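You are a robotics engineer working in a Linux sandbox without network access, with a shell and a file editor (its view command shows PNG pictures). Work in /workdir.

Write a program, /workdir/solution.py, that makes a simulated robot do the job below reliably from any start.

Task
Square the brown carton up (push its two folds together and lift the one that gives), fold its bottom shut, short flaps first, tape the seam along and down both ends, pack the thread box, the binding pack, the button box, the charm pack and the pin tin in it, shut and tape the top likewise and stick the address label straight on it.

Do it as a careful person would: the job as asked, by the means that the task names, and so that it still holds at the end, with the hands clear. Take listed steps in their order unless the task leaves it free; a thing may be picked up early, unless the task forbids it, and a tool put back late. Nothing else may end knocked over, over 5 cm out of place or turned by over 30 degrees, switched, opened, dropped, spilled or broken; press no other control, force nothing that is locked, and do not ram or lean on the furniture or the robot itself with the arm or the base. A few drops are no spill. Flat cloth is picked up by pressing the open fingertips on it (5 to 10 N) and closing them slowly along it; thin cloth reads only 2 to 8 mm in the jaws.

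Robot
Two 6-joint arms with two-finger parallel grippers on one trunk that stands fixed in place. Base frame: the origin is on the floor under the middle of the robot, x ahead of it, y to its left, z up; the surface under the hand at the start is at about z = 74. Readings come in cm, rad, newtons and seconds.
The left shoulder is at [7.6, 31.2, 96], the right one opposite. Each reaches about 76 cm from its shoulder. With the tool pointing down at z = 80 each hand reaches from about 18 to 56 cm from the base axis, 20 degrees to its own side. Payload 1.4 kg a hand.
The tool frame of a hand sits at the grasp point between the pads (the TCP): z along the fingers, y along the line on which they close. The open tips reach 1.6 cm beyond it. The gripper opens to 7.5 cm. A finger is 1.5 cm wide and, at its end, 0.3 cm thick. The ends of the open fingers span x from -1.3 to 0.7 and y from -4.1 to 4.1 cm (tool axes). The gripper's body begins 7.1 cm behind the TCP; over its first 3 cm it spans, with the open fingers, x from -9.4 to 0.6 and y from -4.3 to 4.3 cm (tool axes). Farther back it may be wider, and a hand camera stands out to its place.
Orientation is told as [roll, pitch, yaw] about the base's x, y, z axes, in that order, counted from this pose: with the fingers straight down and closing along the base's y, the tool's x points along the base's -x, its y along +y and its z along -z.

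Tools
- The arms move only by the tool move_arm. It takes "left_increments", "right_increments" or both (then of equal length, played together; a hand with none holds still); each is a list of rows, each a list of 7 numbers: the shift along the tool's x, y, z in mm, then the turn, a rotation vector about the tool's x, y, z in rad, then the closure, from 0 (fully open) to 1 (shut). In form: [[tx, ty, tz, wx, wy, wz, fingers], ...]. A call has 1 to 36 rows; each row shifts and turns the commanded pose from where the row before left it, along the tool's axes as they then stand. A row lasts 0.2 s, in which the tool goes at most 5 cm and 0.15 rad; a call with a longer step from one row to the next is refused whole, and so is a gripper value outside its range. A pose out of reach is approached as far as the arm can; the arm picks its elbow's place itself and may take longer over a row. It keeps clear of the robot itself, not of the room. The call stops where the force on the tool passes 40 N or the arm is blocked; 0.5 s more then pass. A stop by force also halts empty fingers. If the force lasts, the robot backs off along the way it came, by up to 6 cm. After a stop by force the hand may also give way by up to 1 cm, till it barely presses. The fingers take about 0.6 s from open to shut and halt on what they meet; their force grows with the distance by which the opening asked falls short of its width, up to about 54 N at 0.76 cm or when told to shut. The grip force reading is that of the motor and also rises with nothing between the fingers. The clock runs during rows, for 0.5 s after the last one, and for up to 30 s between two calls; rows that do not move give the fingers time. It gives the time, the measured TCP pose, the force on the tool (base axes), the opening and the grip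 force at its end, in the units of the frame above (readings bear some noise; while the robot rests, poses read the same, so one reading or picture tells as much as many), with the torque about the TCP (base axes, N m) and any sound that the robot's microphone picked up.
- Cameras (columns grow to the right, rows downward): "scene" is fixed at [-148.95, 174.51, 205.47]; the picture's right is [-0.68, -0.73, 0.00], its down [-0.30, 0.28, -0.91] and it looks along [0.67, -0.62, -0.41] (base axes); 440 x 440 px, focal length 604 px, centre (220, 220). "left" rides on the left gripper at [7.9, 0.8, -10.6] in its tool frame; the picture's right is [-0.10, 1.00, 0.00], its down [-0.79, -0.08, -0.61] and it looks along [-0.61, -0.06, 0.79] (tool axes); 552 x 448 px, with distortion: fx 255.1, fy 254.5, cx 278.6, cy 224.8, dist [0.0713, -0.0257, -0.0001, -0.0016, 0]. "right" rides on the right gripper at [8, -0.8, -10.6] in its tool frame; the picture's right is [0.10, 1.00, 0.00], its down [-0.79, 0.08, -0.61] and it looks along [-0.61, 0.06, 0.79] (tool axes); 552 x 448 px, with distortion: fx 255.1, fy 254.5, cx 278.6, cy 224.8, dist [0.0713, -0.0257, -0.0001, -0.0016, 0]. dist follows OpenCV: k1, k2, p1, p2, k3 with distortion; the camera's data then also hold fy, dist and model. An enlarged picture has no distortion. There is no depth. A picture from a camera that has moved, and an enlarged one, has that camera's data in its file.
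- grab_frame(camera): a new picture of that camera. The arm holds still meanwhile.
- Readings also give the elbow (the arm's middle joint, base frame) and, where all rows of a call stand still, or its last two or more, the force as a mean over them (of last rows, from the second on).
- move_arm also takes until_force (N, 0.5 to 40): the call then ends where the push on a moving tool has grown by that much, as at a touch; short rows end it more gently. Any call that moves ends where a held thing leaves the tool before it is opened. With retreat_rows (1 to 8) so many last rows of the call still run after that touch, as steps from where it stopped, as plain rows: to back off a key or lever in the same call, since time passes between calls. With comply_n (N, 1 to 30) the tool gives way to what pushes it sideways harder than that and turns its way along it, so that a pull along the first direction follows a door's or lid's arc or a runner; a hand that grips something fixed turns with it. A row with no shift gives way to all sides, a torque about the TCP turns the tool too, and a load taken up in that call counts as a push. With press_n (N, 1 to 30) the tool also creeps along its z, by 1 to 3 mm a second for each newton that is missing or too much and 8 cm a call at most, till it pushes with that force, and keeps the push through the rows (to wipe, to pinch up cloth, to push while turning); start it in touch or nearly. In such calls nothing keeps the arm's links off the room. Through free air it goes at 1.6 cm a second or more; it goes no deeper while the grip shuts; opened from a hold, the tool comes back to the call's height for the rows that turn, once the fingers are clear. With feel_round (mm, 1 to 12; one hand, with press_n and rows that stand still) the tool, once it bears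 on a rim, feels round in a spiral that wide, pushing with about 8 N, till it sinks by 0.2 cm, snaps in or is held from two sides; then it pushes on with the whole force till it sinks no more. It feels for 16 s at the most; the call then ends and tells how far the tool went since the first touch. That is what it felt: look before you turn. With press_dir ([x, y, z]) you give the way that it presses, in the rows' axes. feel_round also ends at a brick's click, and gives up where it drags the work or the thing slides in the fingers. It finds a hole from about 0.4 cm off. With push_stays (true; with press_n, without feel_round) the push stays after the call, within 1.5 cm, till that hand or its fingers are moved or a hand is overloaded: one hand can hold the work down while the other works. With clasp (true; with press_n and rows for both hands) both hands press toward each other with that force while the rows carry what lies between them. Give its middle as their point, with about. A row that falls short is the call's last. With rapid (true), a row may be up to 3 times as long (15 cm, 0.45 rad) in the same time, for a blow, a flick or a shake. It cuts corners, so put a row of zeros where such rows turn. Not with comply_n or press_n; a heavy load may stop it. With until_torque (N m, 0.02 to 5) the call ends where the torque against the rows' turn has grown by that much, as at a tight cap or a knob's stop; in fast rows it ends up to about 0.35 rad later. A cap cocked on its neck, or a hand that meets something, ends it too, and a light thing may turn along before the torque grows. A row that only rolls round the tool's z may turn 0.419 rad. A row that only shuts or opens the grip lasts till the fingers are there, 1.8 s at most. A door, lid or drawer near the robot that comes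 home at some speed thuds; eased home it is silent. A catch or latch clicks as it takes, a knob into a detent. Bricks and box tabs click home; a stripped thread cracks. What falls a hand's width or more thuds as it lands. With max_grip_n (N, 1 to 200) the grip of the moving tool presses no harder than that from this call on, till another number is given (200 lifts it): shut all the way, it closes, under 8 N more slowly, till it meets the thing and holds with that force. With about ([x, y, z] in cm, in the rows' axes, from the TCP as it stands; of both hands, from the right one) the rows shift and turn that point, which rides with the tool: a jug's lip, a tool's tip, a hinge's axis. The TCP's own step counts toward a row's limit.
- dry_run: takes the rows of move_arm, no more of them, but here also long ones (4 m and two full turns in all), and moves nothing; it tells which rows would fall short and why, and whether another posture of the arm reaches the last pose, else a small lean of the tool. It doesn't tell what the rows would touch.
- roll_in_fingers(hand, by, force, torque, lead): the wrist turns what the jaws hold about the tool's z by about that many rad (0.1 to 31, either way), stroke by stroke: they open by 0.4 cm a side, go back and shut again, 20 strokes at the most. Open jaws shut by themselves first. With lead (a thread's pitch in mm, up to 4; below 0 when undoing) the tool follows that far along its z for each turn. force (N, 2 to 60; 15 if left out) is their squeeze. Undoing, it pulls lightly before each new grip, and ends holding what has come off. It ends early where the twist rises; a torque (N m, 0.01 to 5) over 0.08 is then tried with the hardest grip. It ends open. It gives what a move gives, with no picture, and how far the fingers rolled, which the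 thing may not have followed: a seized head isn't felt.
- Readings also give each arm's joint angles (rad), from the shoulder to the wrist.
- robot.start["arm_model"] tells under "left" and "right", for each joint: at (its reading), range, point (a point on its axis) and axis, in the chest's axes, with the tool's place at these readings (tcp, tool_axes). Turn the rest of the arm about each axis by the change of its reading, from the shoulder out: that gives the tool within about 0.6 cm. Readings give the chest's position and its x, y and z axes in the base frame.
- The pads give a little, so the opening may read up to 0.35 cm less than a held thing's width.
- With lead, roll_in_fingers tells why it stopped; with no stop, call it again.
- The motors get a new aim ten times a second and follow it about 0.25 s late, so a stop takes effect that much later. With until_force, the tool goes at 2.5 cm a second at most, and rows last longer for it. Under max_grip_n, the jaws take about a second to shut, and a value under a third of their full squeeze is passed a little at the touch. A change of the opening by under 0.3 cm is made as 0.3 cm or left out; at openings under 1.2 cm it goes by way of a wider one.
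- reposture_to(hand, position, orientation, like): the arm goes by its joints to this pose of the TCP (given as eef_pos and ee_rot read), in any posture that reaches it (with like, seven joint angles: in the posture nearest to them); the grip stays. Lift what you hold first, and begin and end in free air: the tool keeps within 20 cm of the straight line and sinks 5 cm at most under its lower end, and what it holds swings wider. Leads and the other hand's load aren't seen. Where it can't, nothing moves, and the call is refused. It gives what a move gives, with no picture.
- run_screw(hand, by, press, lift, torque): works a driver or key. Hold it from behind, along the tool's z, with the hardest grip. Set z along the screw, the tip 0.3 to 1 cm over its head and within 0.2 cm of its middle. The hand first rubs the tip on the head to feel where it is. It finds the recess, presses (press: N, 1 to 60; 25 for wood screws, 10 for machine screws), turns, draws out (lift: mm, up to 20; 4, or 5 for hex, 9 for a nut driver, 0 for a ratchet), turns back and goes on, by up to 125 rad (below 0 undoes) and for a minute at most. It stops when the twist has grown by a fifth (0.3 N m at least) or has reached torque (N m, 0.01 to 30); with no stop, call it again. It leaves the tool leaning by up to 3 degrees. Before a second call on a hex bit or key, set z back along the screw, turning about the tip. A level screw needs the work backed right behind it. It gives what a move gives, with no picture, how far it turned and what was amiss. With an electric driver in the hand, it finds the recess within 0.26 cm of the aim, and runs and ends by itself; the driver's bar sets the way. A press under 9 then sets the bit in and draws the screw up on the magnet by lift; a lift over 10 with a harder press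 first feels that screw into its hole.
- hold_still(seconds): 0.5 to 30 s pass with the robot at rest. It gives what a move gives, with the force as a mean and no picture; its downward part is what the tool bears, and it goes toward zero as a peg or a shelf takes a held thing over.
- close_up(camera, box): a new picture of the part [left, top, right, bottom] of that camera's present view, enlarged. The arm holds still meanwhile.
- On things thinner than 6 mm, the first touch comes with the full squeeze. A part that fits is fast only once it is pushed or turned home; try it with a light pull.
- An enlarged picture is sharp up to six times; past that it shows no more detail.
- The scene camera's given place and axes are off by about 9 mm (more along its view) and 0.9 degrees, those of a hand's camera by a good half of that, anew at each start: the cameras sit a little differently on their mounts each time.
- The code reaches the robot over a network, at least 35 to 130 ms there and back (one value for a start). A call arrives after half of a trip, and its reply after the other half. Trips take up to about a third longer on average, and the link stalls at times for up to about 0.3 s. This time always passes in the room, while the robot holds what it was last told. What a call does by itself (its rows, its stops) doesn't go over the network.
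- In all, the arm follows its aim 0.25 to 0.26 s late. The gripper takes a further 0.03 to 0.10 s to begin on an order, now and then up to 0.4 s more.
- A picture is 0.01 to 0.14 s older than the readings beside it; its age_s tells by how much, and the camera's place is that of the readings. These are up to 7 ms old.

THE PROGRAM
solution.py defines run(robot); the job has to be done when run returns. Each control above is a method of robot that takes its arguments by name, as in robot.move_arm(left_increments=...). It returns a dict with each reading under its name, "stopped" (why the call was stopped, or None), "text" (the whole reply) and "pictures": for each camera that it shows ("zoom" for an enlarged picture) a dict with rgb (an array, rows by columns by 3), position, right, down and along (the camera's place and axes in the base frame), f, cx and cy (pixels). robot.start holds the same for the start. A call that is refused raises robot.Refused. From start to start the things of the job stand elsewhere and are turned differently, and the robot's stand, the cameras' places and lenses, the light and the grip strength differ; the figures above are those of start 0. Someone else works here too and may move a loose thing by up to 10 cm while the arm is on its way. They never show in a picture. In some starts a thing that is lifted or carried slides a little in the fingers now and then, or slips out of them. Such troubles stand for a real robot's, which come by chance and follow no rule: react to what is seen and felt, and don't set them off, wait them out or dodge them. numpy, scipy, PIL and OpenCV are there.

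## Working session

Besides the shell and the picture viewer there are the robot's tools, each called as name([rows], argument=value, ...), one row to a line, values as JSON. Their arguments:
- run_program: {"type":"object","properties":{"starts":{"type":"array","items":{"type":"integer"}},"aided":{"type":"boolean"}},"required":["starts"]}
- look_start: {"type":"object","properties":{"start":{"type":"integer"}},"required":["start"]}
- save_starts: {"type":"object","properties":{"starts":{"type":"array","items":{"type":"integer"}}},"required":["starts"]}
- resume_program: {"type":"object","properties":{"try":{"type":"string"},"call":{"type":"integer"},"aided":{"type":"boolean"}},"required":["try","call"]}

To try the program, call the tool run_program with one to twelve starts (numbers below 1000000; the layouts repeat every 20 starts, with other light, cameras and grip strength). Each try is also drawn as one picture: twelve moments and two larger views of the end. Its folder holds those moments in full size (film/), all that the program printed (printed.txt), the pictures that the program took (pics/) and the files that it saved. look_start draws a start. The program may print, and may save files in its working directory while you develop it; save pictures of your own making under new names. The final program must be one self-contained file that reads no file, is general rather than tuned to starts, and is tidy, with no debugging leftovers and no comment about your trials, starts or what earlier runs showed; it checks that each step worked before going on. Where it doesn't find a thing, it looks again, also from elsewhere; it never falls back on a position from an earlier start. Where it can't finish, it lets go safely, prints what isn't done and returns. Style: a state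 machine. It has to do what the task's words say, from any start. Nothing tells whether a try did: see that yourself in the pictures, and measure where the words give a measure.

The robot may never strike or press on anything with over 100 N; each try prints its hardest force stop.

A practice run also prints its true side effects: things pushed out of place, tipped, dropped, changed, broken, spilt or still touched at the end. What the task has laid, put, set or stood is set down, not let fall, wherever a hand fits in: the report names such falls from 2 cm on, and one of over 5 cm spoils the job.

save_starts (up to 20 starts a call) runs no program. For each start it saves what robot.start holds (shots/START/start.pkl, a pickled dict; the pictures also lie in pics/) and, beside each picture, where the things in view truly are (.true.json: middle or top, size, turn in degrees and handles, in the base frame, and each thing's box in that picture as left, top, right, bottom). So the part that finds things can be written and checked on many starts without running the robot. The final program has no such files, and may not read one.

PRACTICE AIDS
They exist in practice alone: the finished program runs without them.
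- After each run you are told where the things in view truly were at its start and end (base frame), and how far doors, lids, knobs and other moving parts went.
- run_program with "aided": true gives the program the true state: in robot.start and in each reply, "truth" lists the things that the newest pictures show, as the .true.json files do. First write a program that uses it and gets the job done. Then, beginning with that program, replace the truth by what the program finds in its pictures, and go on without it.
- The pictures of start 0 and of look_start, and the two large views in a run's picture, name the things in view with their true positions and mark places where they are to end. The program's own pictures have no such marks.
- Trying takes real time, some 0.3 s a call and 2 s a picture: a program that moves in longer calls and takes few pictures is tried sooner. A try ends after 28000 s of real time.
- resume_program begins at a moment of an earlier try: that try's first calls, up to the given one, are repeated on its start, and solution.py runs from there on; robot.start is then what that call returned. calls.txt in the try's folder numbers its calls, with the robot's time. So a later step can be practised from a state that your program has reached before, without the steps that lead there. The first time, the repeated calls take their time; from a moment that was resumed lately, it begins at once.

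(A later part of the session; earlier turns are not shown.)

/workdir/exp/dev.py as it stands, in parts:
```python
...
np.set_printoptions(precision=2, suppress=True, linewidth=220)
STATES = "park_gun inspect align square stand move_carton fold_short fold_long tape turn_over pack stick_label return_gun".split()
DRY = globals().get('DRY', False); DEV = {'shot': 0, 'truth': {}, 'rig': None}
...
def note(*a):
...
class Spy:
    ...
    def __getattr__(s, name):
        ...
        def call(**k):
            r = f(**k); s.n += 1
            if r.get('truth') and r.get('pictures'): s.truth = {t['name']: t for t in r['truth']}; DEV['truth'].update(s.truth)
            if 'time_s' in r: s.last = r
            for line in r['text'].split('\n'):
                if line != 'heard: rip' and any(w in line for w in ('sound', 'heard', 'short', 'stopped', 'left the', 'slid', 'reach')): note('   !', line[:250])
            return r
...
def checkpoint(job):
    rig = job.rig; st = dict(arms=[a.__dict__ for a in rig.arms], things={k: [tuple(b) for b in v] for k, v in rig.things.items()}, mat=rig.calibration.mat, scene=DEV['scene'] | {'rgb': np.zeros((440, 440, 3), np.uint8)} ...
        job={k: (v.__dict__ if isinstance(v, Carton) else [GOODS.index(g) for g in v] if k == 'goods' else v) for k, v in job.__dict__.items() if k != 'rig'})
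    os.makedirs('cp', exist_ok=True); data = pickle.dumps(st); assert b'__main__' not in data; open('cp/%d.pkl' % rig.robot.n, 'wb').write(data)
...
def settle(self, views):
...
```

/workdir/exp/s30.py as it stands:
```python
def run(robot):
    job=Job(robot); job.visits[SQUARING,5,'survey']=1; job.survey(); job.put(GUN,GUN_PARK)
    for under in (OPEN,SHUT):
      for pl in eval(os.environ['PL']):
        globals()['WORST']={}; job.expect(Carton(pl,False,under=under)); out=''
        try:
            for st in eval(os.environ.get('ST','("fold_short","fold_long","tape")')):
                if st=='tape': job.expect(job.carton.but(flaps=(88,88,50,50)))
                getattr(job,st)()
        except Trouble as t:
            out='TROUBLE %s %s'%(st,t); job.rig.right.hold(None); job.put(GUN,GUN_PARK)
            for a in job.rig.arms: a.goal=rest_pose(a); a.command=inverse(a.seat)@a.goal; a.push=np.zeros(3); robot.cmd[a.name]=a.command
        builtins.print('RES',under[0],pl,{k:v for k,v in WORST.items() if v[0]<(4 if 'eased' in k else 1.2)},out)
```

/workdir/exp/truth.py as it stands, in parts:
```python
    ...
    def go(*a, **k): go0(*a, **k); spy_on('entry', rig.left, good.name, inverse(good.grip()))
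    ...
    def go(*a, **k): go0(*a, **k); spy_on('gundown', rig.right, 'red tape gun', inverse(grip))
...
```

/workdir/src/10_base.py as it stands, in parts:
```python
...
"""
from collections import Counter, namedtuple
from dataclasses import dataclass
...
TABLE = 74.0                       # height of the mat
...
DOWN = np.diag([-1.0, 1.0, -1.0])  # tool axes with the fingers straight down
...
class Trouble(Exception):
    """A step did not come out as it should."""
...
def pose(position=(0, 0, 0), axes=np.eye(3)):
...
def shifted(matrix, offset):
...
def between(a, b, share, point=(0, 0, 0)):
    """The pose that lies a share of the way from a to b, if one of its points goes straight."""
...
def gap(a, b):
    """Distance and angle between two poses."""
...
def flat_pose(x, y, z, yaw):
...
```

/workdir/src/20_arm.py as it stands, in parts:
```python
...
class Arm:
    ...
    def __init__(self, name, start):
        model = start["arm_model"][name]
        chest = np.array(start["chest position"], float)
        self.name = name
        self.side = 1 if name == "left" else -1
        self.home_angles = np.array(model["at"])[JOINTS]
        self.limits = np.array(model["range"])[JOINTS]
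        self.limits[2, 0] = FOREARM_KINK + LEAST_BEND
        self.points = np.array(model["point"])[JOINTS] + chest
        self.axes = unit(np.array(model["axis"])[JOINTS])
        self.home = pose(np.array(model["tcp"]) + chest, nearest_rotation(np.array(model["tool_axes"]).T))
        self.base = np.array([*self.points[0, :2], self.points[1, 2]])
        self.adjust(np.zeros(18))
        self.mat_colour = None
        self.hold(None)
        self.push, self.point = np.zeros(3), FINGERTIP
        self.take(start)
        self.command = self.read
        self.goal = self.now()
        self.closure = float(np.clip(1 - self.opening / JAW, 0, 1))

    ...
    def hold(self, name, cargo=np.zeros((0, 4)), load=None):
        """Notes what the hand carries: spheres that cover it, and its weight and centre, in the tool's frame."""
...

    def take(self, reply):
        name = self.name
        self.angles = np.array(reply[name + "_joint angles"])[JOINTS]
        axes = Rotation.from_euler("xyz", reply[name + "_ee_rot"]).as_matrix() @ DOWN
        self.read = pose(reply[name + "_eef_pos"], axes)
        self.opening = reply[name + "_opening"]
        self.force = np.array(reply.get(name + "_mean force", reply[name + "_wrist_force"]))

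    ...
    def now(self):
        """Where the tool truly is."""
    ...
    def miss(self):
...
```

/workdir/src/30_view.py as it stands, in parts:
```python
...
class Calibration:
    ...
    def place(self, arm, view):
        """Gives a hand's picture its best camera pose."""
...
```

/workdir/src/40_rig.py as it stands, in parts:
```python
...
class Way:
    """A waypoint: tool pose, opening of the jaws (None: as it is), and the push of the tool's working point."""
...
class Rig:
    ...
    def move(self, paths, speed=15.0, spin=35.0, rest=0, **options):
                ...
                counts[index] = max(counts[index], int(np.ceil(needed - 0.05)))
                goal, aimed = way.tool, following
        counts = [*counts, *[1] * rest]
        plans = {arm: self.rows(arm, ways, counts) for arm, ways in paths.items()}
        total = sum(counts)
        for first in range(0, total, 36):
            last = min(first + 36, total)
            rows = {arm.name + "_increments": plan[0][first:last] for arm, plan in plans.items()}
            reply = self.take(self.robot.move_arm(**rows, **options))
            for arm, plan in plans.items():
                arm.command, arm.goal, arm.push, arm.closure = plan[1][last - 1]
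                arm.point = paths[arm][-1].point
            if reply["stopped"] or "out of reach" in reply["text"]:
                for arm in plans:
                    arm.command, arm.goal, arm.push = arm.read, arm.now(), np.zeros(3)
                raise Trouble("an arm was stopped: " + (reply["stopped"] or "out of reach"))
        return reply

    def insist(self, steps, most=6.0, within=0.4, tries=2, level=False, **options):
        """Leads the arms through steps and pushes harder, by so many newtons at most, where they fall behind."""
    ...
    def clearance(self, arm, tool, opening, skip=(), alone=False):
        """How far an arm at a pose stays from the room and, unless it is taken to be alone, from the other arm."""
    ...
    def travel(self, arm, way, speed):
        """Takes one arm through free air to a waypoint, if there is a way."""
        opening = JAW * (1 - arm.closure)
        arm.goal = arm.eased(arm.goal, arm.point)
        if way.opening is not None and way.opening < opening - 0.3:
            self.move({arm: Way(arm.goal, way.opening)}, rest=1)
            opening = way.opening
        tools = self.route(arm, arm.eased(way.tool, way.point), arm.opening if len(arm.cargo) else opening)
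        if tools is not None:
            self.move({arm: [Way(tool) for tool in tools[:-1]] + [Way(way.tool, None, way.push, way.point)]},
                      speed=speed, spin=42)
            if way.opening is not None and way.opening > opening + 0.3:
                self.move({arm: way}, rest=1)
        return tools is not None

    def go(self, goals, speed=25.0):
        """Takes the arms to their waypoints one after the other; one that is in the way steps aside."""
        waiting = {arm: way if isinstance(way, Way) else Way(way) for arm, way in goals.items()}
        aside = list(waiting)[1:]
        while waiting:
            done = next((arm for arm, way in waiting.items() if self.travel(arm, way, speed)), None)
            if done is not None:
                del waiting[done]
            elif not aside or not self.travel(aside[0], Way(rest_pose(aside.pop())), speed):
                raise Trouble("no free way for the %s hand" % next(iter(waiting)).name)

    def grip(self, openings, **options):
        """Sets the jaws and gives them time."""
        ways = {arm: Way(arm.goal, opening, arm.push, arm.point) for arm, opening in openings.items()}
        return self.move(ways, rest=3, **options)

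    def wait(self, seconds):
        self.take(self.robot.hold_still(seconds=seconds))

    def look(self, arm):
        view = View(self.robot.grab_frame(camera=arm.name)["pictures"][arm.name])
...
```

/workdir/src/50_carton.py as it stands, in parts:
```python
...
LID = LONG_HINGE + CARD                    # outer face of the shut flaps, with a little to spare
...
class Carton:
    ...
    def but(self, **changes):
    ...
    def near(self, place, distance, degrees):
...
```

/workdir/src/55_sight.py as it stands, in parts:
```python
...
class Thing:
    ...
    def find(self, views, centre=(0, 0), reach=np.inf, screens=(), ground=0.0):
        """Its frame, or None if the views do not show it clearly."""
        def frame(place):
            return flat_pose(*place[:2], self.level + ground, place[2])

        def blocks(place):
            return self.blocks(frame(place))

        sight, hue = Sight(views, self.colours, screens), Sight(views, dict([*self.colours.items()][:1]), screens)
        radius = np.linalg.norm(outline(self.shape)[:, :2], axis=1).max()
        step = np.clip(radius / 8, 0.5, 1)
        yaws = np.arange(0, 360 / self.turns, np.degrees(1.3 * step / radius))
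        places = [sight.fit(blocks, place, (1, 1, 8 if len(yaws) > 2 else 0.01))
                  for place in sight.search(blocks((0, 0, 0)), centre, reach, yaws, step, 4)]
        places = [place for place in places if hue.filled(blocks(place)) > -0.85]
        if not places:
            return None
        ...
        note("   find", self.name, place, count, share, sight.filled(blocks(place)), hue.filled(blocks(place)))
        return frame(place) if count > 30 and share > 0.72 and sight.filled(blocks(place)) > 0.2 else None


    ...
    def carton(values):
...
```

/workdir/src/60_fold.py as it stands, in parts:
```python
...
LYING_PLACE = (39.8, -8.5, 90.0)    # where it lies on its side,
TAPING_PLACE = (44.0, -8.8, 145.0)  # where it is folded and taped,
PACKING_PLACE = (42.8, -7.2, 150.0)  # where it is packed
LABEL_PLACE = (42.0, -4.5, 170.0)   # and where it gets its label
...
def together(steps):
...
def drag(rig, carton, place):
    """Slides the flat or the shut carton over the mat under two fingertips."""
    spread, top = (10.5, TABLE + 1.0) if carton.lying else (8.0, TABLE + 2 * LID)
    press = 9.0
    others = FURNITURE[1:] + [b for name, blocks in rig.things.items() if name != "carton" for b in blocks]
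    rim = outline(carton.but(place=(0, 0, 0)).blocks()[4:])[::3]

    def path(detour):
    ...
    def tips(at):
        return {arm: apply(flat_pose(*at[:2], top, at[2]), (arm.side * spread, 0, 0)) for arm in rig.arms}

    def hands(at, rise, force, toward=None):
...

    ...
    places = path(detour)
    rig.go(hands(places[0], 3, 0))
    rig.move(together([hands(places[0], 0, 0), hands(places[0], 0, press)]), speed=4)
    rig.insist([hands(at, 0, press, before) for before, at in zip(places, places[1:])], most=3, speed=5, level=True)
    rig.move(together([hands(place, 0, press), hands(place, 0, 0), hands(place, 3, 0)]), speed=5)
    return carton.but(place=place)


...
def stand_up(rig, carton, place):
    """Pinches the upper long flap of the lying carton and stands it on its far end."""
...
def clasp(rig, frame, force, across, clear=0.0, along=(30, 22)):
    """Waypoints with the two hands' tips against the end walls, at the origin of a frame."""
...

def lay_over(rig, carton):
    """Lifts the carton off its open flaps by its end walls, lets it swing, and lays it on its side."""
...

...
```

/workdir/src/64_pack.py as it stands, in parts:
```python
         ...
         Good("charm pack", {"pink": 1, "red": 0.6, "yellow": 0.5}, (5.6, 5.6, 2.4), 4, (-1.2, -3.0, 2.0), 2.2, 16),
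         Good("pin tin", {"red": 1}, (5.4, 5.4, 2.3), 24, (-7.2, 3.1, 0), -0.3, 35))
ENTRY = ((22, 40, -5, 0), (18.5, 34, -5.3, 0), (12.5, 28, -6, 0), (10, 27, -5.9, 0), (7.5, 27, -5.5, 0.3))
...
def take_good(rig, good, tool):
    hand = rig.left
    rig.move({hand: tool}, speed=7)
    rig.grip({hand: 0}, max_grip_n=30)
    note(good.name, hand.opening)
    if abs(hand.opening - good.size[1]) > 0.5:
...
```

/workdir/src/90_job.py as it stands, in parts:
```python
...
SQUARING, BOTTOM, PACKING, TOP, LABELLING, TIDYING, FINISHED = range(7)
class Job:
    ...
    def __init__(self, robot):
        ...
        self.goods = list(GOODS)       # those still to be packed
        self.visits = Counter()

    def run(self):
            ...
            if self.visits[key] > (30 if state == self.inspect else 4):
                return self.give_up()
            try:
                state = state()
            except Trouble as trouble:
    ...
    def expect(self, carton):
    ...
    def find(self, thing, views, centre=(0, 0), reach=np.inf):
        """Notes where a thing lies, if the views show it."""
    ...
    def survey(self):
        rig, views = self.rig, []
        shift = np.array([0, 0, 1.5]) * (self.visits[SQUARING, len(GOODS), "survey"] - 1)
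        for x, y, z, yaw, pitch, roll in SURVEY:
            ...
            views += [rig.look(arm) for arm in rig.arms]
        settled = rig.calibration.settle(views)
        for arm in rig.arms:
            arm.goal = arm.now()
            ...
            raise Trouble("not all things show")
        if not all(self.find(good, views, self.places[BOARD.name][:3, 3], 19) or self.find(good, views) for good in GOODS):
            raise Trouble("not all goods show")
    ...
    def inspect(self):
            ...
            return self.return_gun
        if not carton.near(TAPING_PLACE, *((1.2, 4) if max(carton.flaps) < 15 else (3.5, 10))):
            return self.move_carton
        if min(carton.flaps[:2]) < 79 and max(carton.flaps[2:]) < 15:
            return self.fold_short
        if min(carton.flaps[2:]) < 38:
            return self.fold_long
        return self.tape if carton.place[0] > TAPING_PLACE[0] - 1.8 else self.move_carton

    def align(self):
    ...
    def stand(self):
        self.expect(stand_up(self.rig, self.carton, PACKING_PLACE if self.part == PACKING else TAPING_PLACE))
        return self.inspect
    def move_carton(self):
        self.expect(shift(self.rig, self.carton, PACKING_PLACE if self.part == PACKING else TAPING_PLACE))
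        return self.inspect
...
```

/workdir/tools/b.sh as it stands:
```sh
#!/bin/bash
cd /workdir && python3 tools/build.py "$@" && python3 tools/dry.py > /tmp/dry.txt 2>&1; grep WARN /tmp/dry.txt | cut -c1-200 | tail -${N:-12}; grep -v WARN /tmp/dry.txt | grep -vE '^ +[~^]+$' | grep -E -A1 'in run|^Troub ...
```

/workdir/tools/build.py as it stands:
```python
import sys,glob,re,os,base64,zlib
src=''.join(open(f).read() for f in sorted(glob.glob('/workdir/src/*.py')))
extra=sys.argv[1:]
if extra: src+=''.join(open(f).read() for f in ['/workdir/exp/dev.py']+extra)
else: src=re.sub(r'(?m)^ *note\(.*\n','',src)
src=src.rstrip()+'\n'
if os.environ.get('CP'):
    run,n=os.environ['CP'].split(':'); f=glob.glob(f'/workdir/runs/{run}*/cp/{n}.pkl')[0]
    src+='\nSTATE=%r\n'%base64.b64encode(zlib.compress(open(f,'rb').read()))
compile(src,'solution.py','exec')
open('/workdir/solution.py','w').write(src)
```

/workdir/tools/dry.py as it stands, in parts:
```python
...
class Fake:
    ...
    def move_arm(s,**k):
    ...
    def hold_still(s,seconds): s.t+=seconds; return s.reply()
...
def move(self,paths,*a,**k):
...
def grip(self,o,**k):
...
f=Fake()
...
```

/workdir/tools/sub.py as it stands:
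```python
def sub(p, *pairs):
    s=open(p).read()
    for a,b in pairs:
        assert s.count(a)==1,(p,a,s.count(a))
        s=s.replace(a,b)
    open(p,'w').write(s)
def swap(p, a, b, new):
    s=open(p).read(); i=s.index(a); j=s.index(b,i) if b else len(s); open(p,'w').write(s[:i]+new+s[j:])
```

```bash
cd /workdir && grep -h '!' runs/06*/log.txt | sed 's/^[0-9]* *//' | sed 's/[0-9.]\+/N/g' | sort | uniq -c | sort -rn | head; tail -8 runs/062_start2/log.txt | cut -c1-400; ls runs/062_start9; grep -E 'STATE|carton' runs/062_start9/log.txt | cut -c1-200
```

```text
      7 ! heard: snap
      5 ! heard: rip, rip
      4 ! heard: snap, rip
      2 ! heard: rip, snap, rip
      1 ! right hand out of reach, approached as far as the arm can: row N (row N: the arm would meet the other arm; short by N cm and N rad)
186 roll (1.5 6.65 68) (1.99 -0.07 6.52) (0.99 -0.01 -0.15) 2.18
187 roll (4.5 6.65 59) (4.93 -0.15 6.63) (0.94 0.24 0.01) 2.18
188 roll (7.5 6.65 51) (7.65 -0.13 6.72) (1.07 0.59 0.26) 2.18
189 roll (10 6.65 45) (9.92 0.03 6.8) (1.19 0.68 0.33) 2.18
193 roll (10.6 6.65 45) (10.77 0.21 6.43) (-0.16 -0.78 -0.59) 2.18
194    ! right hand out of reach, approached as far as the arm can: row 1 (row 1: the arm would meet the other arm; short by 0.4 cm and 0.0 rad)
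194 PRINT Trouble in tape: an arm was stopped: out of reach.
194 PRINT Not done: shut and tape its bottom; pack it; shut and tape its top; stick the label on; put the gun back
cal.pkl
calls.txt
cp
film
film.png
k
log.txt
pics
printed.txt
s
solution.py
0 STATE 0 5 survey 1
21 carton lying (39.39 -13.23 120.2) sh 88 fl (-0 0 0 -0) un (0 0 0 0) q (1083 0.91) | err (0 0 -0.1) sh -0 (-0 0 0 -0) res 0.06
21 STATE 0 5 park_gun 1
35 STATE 0 5 inspect 1
40 carton lying (39.43 -13.24 120.3) sh 88 fl (-0 0 0 -0) un (0 0 0 0) q (237 0.89) | err (0.06 -0.01 0.03) sh -0 (-0 0 0 -0) res 0.07
40 STATE 0 5 align 1
58 STATE 0 5 inspect 2
64 carton lying (38.11 -13.76 115.2) sh 88 fl (-0 0 0 -0) un (0 0 0 0) q (247 0.91) | err (0.03 0.01 -0.12) sh -0 (-0 0 -0 -0) res 0.06
64 STATE 0 5 align 2
83 STATE 0 5 inspect 3
89 carton lying (39.14 -16.97 91.66) sh 88 fl (-0 0 0 -0) un (0 0 0 0) q (253 0.91) | err (-0.01 -0.13 -0.29) sh -0 (-0 0 -0 -0) res 0.08
89 STATE 0 5 square 1
101 STATE 0 5 inspect 4
107 carton lying (38.85 -8.21 92.28) sh -1 fl (-0 0 0 -0) un (0 0 0 0) q (237 0.88) | err (-0.01 -0.1 0.03) sh 0 (-0 0 -0 -0) res 0.08
107 STATE 1 5 stand 1
118 STATE 1 5 inspect 1
123 carton stands (44.21 -8.68 143.7) sh 5 fl (0 -1 -1 -1) un (0 0 0 0) q (293 0.88) | err (0.13 0.08 -0.51) sh 0 (0 -1 -1 0) res 0.10
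123 STATE 1 5 fold_short 1
139 STATE 1 5 inspect 2
145 carton stands (43.31 -8.93 144.9) sh 1 fl (90 94 -1 -1) un (0 0 0 0) q (268 0.87) | err (0.06 0.11 -0.71) sh -0 (-1 0 0 1) res 0.10
145 STATE 1 5 fold_long 1
178 STATE 1 5 inspect 3
184 carton stands (43.68 -8.64 146) sh 3 fl (86 94 50 52) un (0 0 0 0) q (272 0.87) | err (0.1 0.05 -0.63) sh 0 (-5 0 -1 1) res 0.07
184 STATE 1 5 tape 1
240 STATE 2 5 inspect 1
246 carton stands (44.42 -8.9 148.2) sh 3 fl (90 90 90 90) un (0 0 0 0) q (290 0.88) | err (0.09 -0.01 -0.61) sh 0 (-2 -3 -0 -0) res 0.06
246 STATE 2 5 turn_over 1
255 STATE 2 5 inspect 2
261 carton lying (40.54 -8.7 89.64) sh -2 fl (0 0 0 0) un (90 90 90 90) q (267 0.89) | err (-0.04 -0.04 -0.1) sh 0 (0 0 0 -0) res 0.05
261 STATE 2 5 stand 1
271 STATE 2 5 inspect 3
276 carton stands (43.02 -7.05 150.6) sh -2 fl (0 0 -0 -1) un (90 90 90 90) q (242 0.89) | err (0.07 0.03 -0.36) sh 0 (0 0 -1 0) res 0.08
276 STATE 2 5 pack 1
296 STATE 2 4 pack 1
317 STATE 2 3 pack 1
339 STATE 2 2 pack 1
357 STATE 2 1 pack 1
376 STATE 3 0 inspect 1
381 carton stands (43.13 -7.15 150.3) sh -2 fl (-0 0 -0 -1) un (90 90 90 90) q (242 0.89) | err (0.09 0.02 -0.45) sh 1 (0 2 -1 0) res 0.07
381 STATE 3 0 move_carton 1
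389 STATE 3 0 inspect 2
394 carton stands (44.33 -8.36 145.8) sh -2 fl (-0 0 -0 0) un (90 90 90 90) q (254 0.89) | err (0.13 0.02 -0.51) sh 1 (0 2 -1 0) res 0.10
394 STATE 3 0 fold_short 1
410 STATE 3 0 inspect 3
416 carton stands (44.16 -8.33 145.3) sh -2 fl (82 87 0 0) un (90 90 90 90) q (233 0.88) | err (0.07 0.04 -0.49) sh 0 (-1 1 0 -0) res 0.09
416 STATE 3 0 fold_long 1
454 STATE 3 0 inspect 4
460 carton stands (44.29 -8.14 147.8) sh 1 fl (92 91 51 53) un (90 90 90 90) q (232 0.9) | err (0.17 -0.04 -0.21) sh 1 (4 3 0 2) res 0.09
460 STATE 3 0 tape 1
515 STATE 4 0 inspect 1
521 carton stands (44.52 -8.24 148) sh 1 fl (90 90 90 90) un (90 90 90 90) q (265 0.89) | err (0.16 -0.05 -0.17) sh 1 (-0 -0 -0 -0) res 0.09
521 STATE 4 0 align 1
535 STATE 4 0 inspect 2
541 carton stands (42.41 -4.06 165.3) sh -0 fl (107 111 103 107) un (90 90 90 90) q (256 0.89) | err (0.05 0 -0.14) sh 0 (17 21 13 17) res 0.10
541 STATE 4 0 stick_label 1
576 STATE 5 0 inspect 1
582 carton stands (42.36 -4.08 164.9) sh -0 fl (107 111 103 107) un (90 90 90 90) q (255 0.89) | err (0.05 0.01 -0.32) sh 0 (17 21 13 17) res 0.11
582 STATE 5 0 return_gun 1
```

```bash
cd /workdir && python3 - <<'E'
exec(open('tools/sub.py').read())
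sub('src/10_base.py',('from collections import','import re\nfrom collections import'))
sub('src/20_arm.py',('''        self.command = self.read
''','''        self.command, self.sure = self.read, True
'''))
sub('src/40_rig.py',
('''            reply = self.take(self.robot.move_arm(**rows, **options))
''','''            reply = self.call("move_arm", **rows, **options)
'''),
('''            if reply["stopped"] or "out of reach" in reply["text"]:
                for arm in plans:
                    arm.command, arm.goal, arm.push = arm.read, arm.now(), np.zeros(3)
                raise Trouble("an arm was stopped: " + (reply["stopped"] or "out of reach"))
''','''            short = max(map(float, re.findall(r"short by ([\\d.]+) cm", reply["text"])), default=None)
            for arm in plans if reply["stopped"] or short is not None else []:
                arm.sure = False
            if reply["stopped"] or (short or 0) > 1:
                for arm in plans:
                    arm.command, arm.goal, arm.push = arm.read, arm.now(), np.zeros(3)
                raise Trouble("an arm was stopped: " + (reply["stopped"] or "out of reach"))
'''),
('''    def take(self, reply):
        for arm in self.arms:
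''','''    def call(self, control, **arguments):
        try:
            reply = getattr(self.robot, control)(**arguments)
        except self.robot.Refused as refusal:
            raise Trouble("the robot refused: %s" % refusal) from None
        for arm in self.arms:
'''),
('''        self.take(self.robot.hold_still(seconds=seconds))''','''        self.call("hold_still", seconds=seconds)'''),
('''                self.move({arm: way}, rest=1)
        return tools is not None
''','''                self.move({arm: way}, rest=1)
            if not arm.sure:
                self.renew_command(arm)
        return tools is not None

    def renew_command(self, arm):
        """After a stop it is not known exactly where an arm is told to be, so it is told anew."""
        orientation = Rotation.from_matrix(arm.command[:3, :3] @ DOWN).as_euler("xyz")
        self.call("reposture_to", hand=arm.name, position=arm.command[:3, 3].tolist(), orientation=orientation.tolist(),
                  like=np.insert(arm.angles, 2, 0).tolist())
        arm.sure = True

    def back_off(self, arm):
        """Ends an empty hand's push and pinch, and draws it back and up as far as the arm can."""
        arm.hold(None)
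        arm.goal = arm.now()
        self.move({arm: Way(arm.goal, max(arm.opening + 1, 3) if arm.opening > 0.15 else None)}, rest=2)
        for back, up in ((5, 3), (2, 4), (4, 0), (0, 2)):
            tool = shifted(arm.goal @ pose((0, 0, -back)), up * Z)
            if self.clearance(arm, tool, arm.opening) > min(self.clearance(arm, arm.goal, arm.opening), 1):
                self.move({arm: tool}, speed=6)
                break
'''))
sub('src/55_sight.py',('share > 0.72','share > 0.75'))
sub('src/60_fold.py',
('''TAPING_PLACE = (44.0, -8.8, 145.0)  # where it is folded and taped,
''','''SHORTS_PLACE = (43.4, -9.2, 145.5)  # where the short flaps of its bottom are in reach,
TAPING_PLACE = (43.9, -8.7, 149.0)  # where the other flaps are folded and taped,
'''),
('''def lay_over(''','''def slide(rig, carton, place):
    """Takes the carton by its end walls and slides it to another place."""
    moved = carton.but(place=place)
    start, end = (frame @ pose((0, 3, 1.5)) for frame in (carton.frame, moved.frame))
    count = 1 + int(gap(start, end)[0] / 2 + gap(start, end)[1] * 6)
    rig.go(clasp(rig, start, 0, (25, 35), 2.5))
    rig.move(together([clasp(rig, start, force, (25, 35)) for force in (0, 8)]), speed=5)
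    rig.insist([clasp(rig, between(start, end, share), 8, (25, 35)) for share in np.arange(1, count + 1) / count],
               most=3, level=True, speed=4)
    rig.move(together([clasp(rig, end, 0, (25, 35), clear) for clear in (0, 2.5)]), speed=4)
    return moved


def lay_over('''))
sub('src/64_pack.py',('{"red": 1}','{"red": 1, "pink": 0.8}'),
('''    rig.move({hand: tool}, speed=7)
    rig.grip({hand: 0}, max_grip_n=30)
''','''    rig.move({hand: tool}, speed=7, rest=1)
    if hand.miss()[2] < -0.7:
        raise Trouble("a finger landed on the " + good.name)
    rig.grip({hand: 0}, max_grip_n=30)
'''))
sub('src/90_job.py',
('''                return self.give_up()

    def give_up''','''                state = self.recover if self.carton else self.survey

    def give_up'''),
('''        rig, views = self.rig, []
        shift =''','''        rig, views = self.rig, []
        shift ='''),
('''        settled = rig.calibration.settle(views)
''','''        self.surveyed += views
        settled = rig.calibration.settle(self.surveyed)
'''),
('''        self.visits = Counter()
''','''        self.surveyed = []
        self.visits = Counter()
'''),
('''        if not carton.near(TAPING_PLACE, *((1.2, 4) if max(carton.flaps) < 15 else (3.5, 10))):
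            return self.move_carton
        if min(carton.flaps[:2]) < 79 and max(carton.flaps[2:]) < 15:
            return self.fold_short
        if min(carton.flaps[2:]) < 38:
            return self.fold_long
        return self.tape if carton.place[0] > TAPING_PLACE[0] - 1.8 else self.move_carton
''','''        if not carton.near(self.station(), *((1.1, 2.8) if max(carton.flaps[2:]) < 15 else (1.7, 3.8))):
            return self.move_carton
        if self.shorts_open():
            return self.fold_short
        return self.fold_long if min(carton.flaps[2:]) < 38 else self.tape

    def shorts_open(self):
        return min(self.carton.flaps[:2]) < 79 and max(self.carton.flaps[2:]) < 15

    def station(self):
        """Where the standing carton has to be for its next step."""
        if self.part == PACKING:
            return PACKING_PLACE
        return SHORTS_PLACE if self.part == BOTTOM and self.shorts_open() else TAPING_PLACE

    def recover(self):
        rig = self.rig
        for arm in rig.arms:
            if arm.holding and arm.opening < 1:
                self.places[arm.holding] = flat_pose(*arm.now()[:2, 3], TABLE + 2, 0)
                arm.hold(None)
            if not arm.holding:
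                rig.back_off(arm)
        if any(arm.holding for arm in rig.arms):
            return self.give_up()
        return self.inspect
'''),
('''        self.expect(stand_up(self.rig, self.carton, PACKING_PLACE if self.part == PACKING else TAPING_PLACE))''',
 '''        self.expect(stand_up(self.rig, self.carton, self.station()))'''),
('''        self.expect(shift(self.rig, self.carton, PACKING_PLACE if self.part == PACKING else TAPING_PLACE))''',
 '''        self.expect((shift if max(self.carton.flaps[2:]) < 15 else slide)(self.rig, self.carton, self.station()))'''),
('''        if not all(self.find(good''','''        if not all(self.find(good'''))
sub('exp/dev.py',('"park_gun inspect','"recover park_gun inspect'),
("""k != 'rig'})""","""k not in ('rig', 'surveyed')})"""),
("""            r = f(**k); s.n += 1
""","""            s.n += 1; r = f(**k)
            if r.get('stopped'): note('   STOPPED', r['stopped'], '|', ' / '.join(l for l in r['text'].split('\\n') if not l.startswith(('left_', 'right_', 'chest', 'time')))[:600])
"""))
E
sed -i 's/^\(\s*\)def hold_still(s,seconds)/\1def reposture_to(s,**k): return s.reply()\n&/' tools/dry.py
S=9 tools/b.sh exp/truth.py; grep -c . /tmp/dry/log.txt; grep STATE /tmp/dry/log.txt | awk '{printf "%s ",$5}'
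```

```text
WARN [('press_label', 2180), ('press_label', 1748)] {'left eased6': 0.6}
WARN [('press_label', 1750), ('lift_off', 1173)] {'left eased6': 0.6}
dry ok, t=1078
105
survey park_gun inspect align inspect square inspect stand inspect fold_short inspect move_carton inspect fold_long inspect tape inspect turn_over inspect stand inspect pack pack pack pack pack inspect move_carton inspect fold_short inspect fold_long inspect tape inspect align inspect stick_label inspect return_gun 
```

```bash
cd /workdir && PL="[(41,-8,143),(46,-11,156),(43,-3,140),(40,-14,160)]" ST="('move_carton',)" N=0; sed "s/job.expect(Carton(pl,False,under=under))/job.expect(Carton(pl,False,flaps=(88,88,50,50),under=under)); job.part=BOTTOM/" exp/s30.py > exp/s31.py; PL=$PL ST=$ST N=6 tools/b.sh exp/truth.py exp/s31.py; grep RES /tmp/dry.txt | cut -c1-330; N=0 S=9 tools/b.sh exp/truth.py
```

```text
WARN [('slide', 1331), ('insist', 727)] {'left eased6': -9.3, 'left plate': -0.4}
WARN [('slide', 1331), ('insist', 727)] {'left eased6': -5.5, 'left plate': -0.7}
WARN [('slide', 1331), ('insist', 727)] {'left eased6': -1.6, 'left plate': -0.9}
WARN [('slide', 1331), ('insist', 727)] {'left plate': -0.7}
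WARN [('slide', 1331), ('insist', 727)] {'left plate': -0.1}
WARN [('move_carton', 1930), ('slide', 1333)] {'left plate': -1.2}
dry ok, t=133
RES 0.0 (41, -8, 143) {'right eased6': (-5.1, 'slide')} 
RES 0.0 (46, -11, 156) {'left eased6': (0.7, 'slide'), 'right eased6': (-16.8, 'slide')} 
RES 0.0 (43, -3, 140) {'right eased6': (-5.1, 'slide')} 
RES 0.0 (40, -14, 160) {'left eased6': (-12.2, 'slide'), 'right eased6': (-22.3, 'slide')} 
RES 90.0 (41, -8, 143) {} TROUBLE move_carton no free way for the left hand
RES 90.0 (46, -11, 156) {} TROUBLE move_carton no free way for the right hand
RES 90.0 (43, -3, 140) {} TROUBLE move_carton no free way for the left hand
RES 90.0 (40, -14, 160) {'left eased6': (-12.2, 'slide'), 'left plate': (-1.2, 'slide')} 
dry ok, t=1078
```

```bash
cd /workdir && python3 - <<'E'
exec(open('tools/sub.py').read())
swap('src/60_fold.py','def slide(','def lay_over(','')
sub('src/60_fold.py',
('''    """Slides the flat or the shut carton over the mat under two fingertips."""
    spread, top = (10.5, TABLE + 1.0) if carton.lying else (8.0, TABLE + 2 * LID)
    press = 9.0
''','''    """Slides the carton over the mat under two fingertips; it is flat, or its long flaps are bent inward."""
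    spread, aside, top = (10.5, 0.0, TABLE + 1.0) if carton.lying else (7.5, -3.2, carton.frame[2, 3] + LID)
    press, clear = (9.0, 3.0) if min(carton.flaps) > 80 or carton.lying else (12.0, 7.0)
'''),
('''(arm.side * spread, 0, 0)) for''','''(arm.side * spread, arm.side * aside, 0)) for'''),
('''rig.go(hands(places[0], 3, 0))''','''rig.go(hands(places[0], clear, 0))'''),
('''[hands(places[0], 0, 0), hands(places[0], 0, press)]''','''[hands(places[0], clear - 3, 0), hands(places[0], 0, press)]'''),
('''hands(place, 0, 0), hands(place, 3, 0)]''','''hands(place, clear - 3, 0), hands(place, clear, 0)]'''))
sub('src/90_job.py',('else slide)','else drag)'))
E
PL="[(41,-8,143),(46,-11,156),(43,-3,140),(40,-14,160)]" ST="('move_carton',)" N=3 tools/b.sh exp/truth.py exp/s31.py; grep RES /tmp/dry.txt | cut -c1-330; N=0 S=9 tools/b.sh exp/truth.py
```

```text
dry ok, t=145
RES 0.0 (41, -8, 143) {} 
RES 0.0 (46, -11, 156) {'right eased6': (1.7, 'drag')} 
RES 0.0 (43, -3, 140) {} 
RES 0.0 (40, -14, 160) {} 
RES 90.0 (41, -8, 143) {} 
RES 90.0 (46, -11, 156) {} 
RES 90.0 (43, -3, 140) {} 
RES 90.0 (40, -14, 160) {} 
dry ok, t=1077
```

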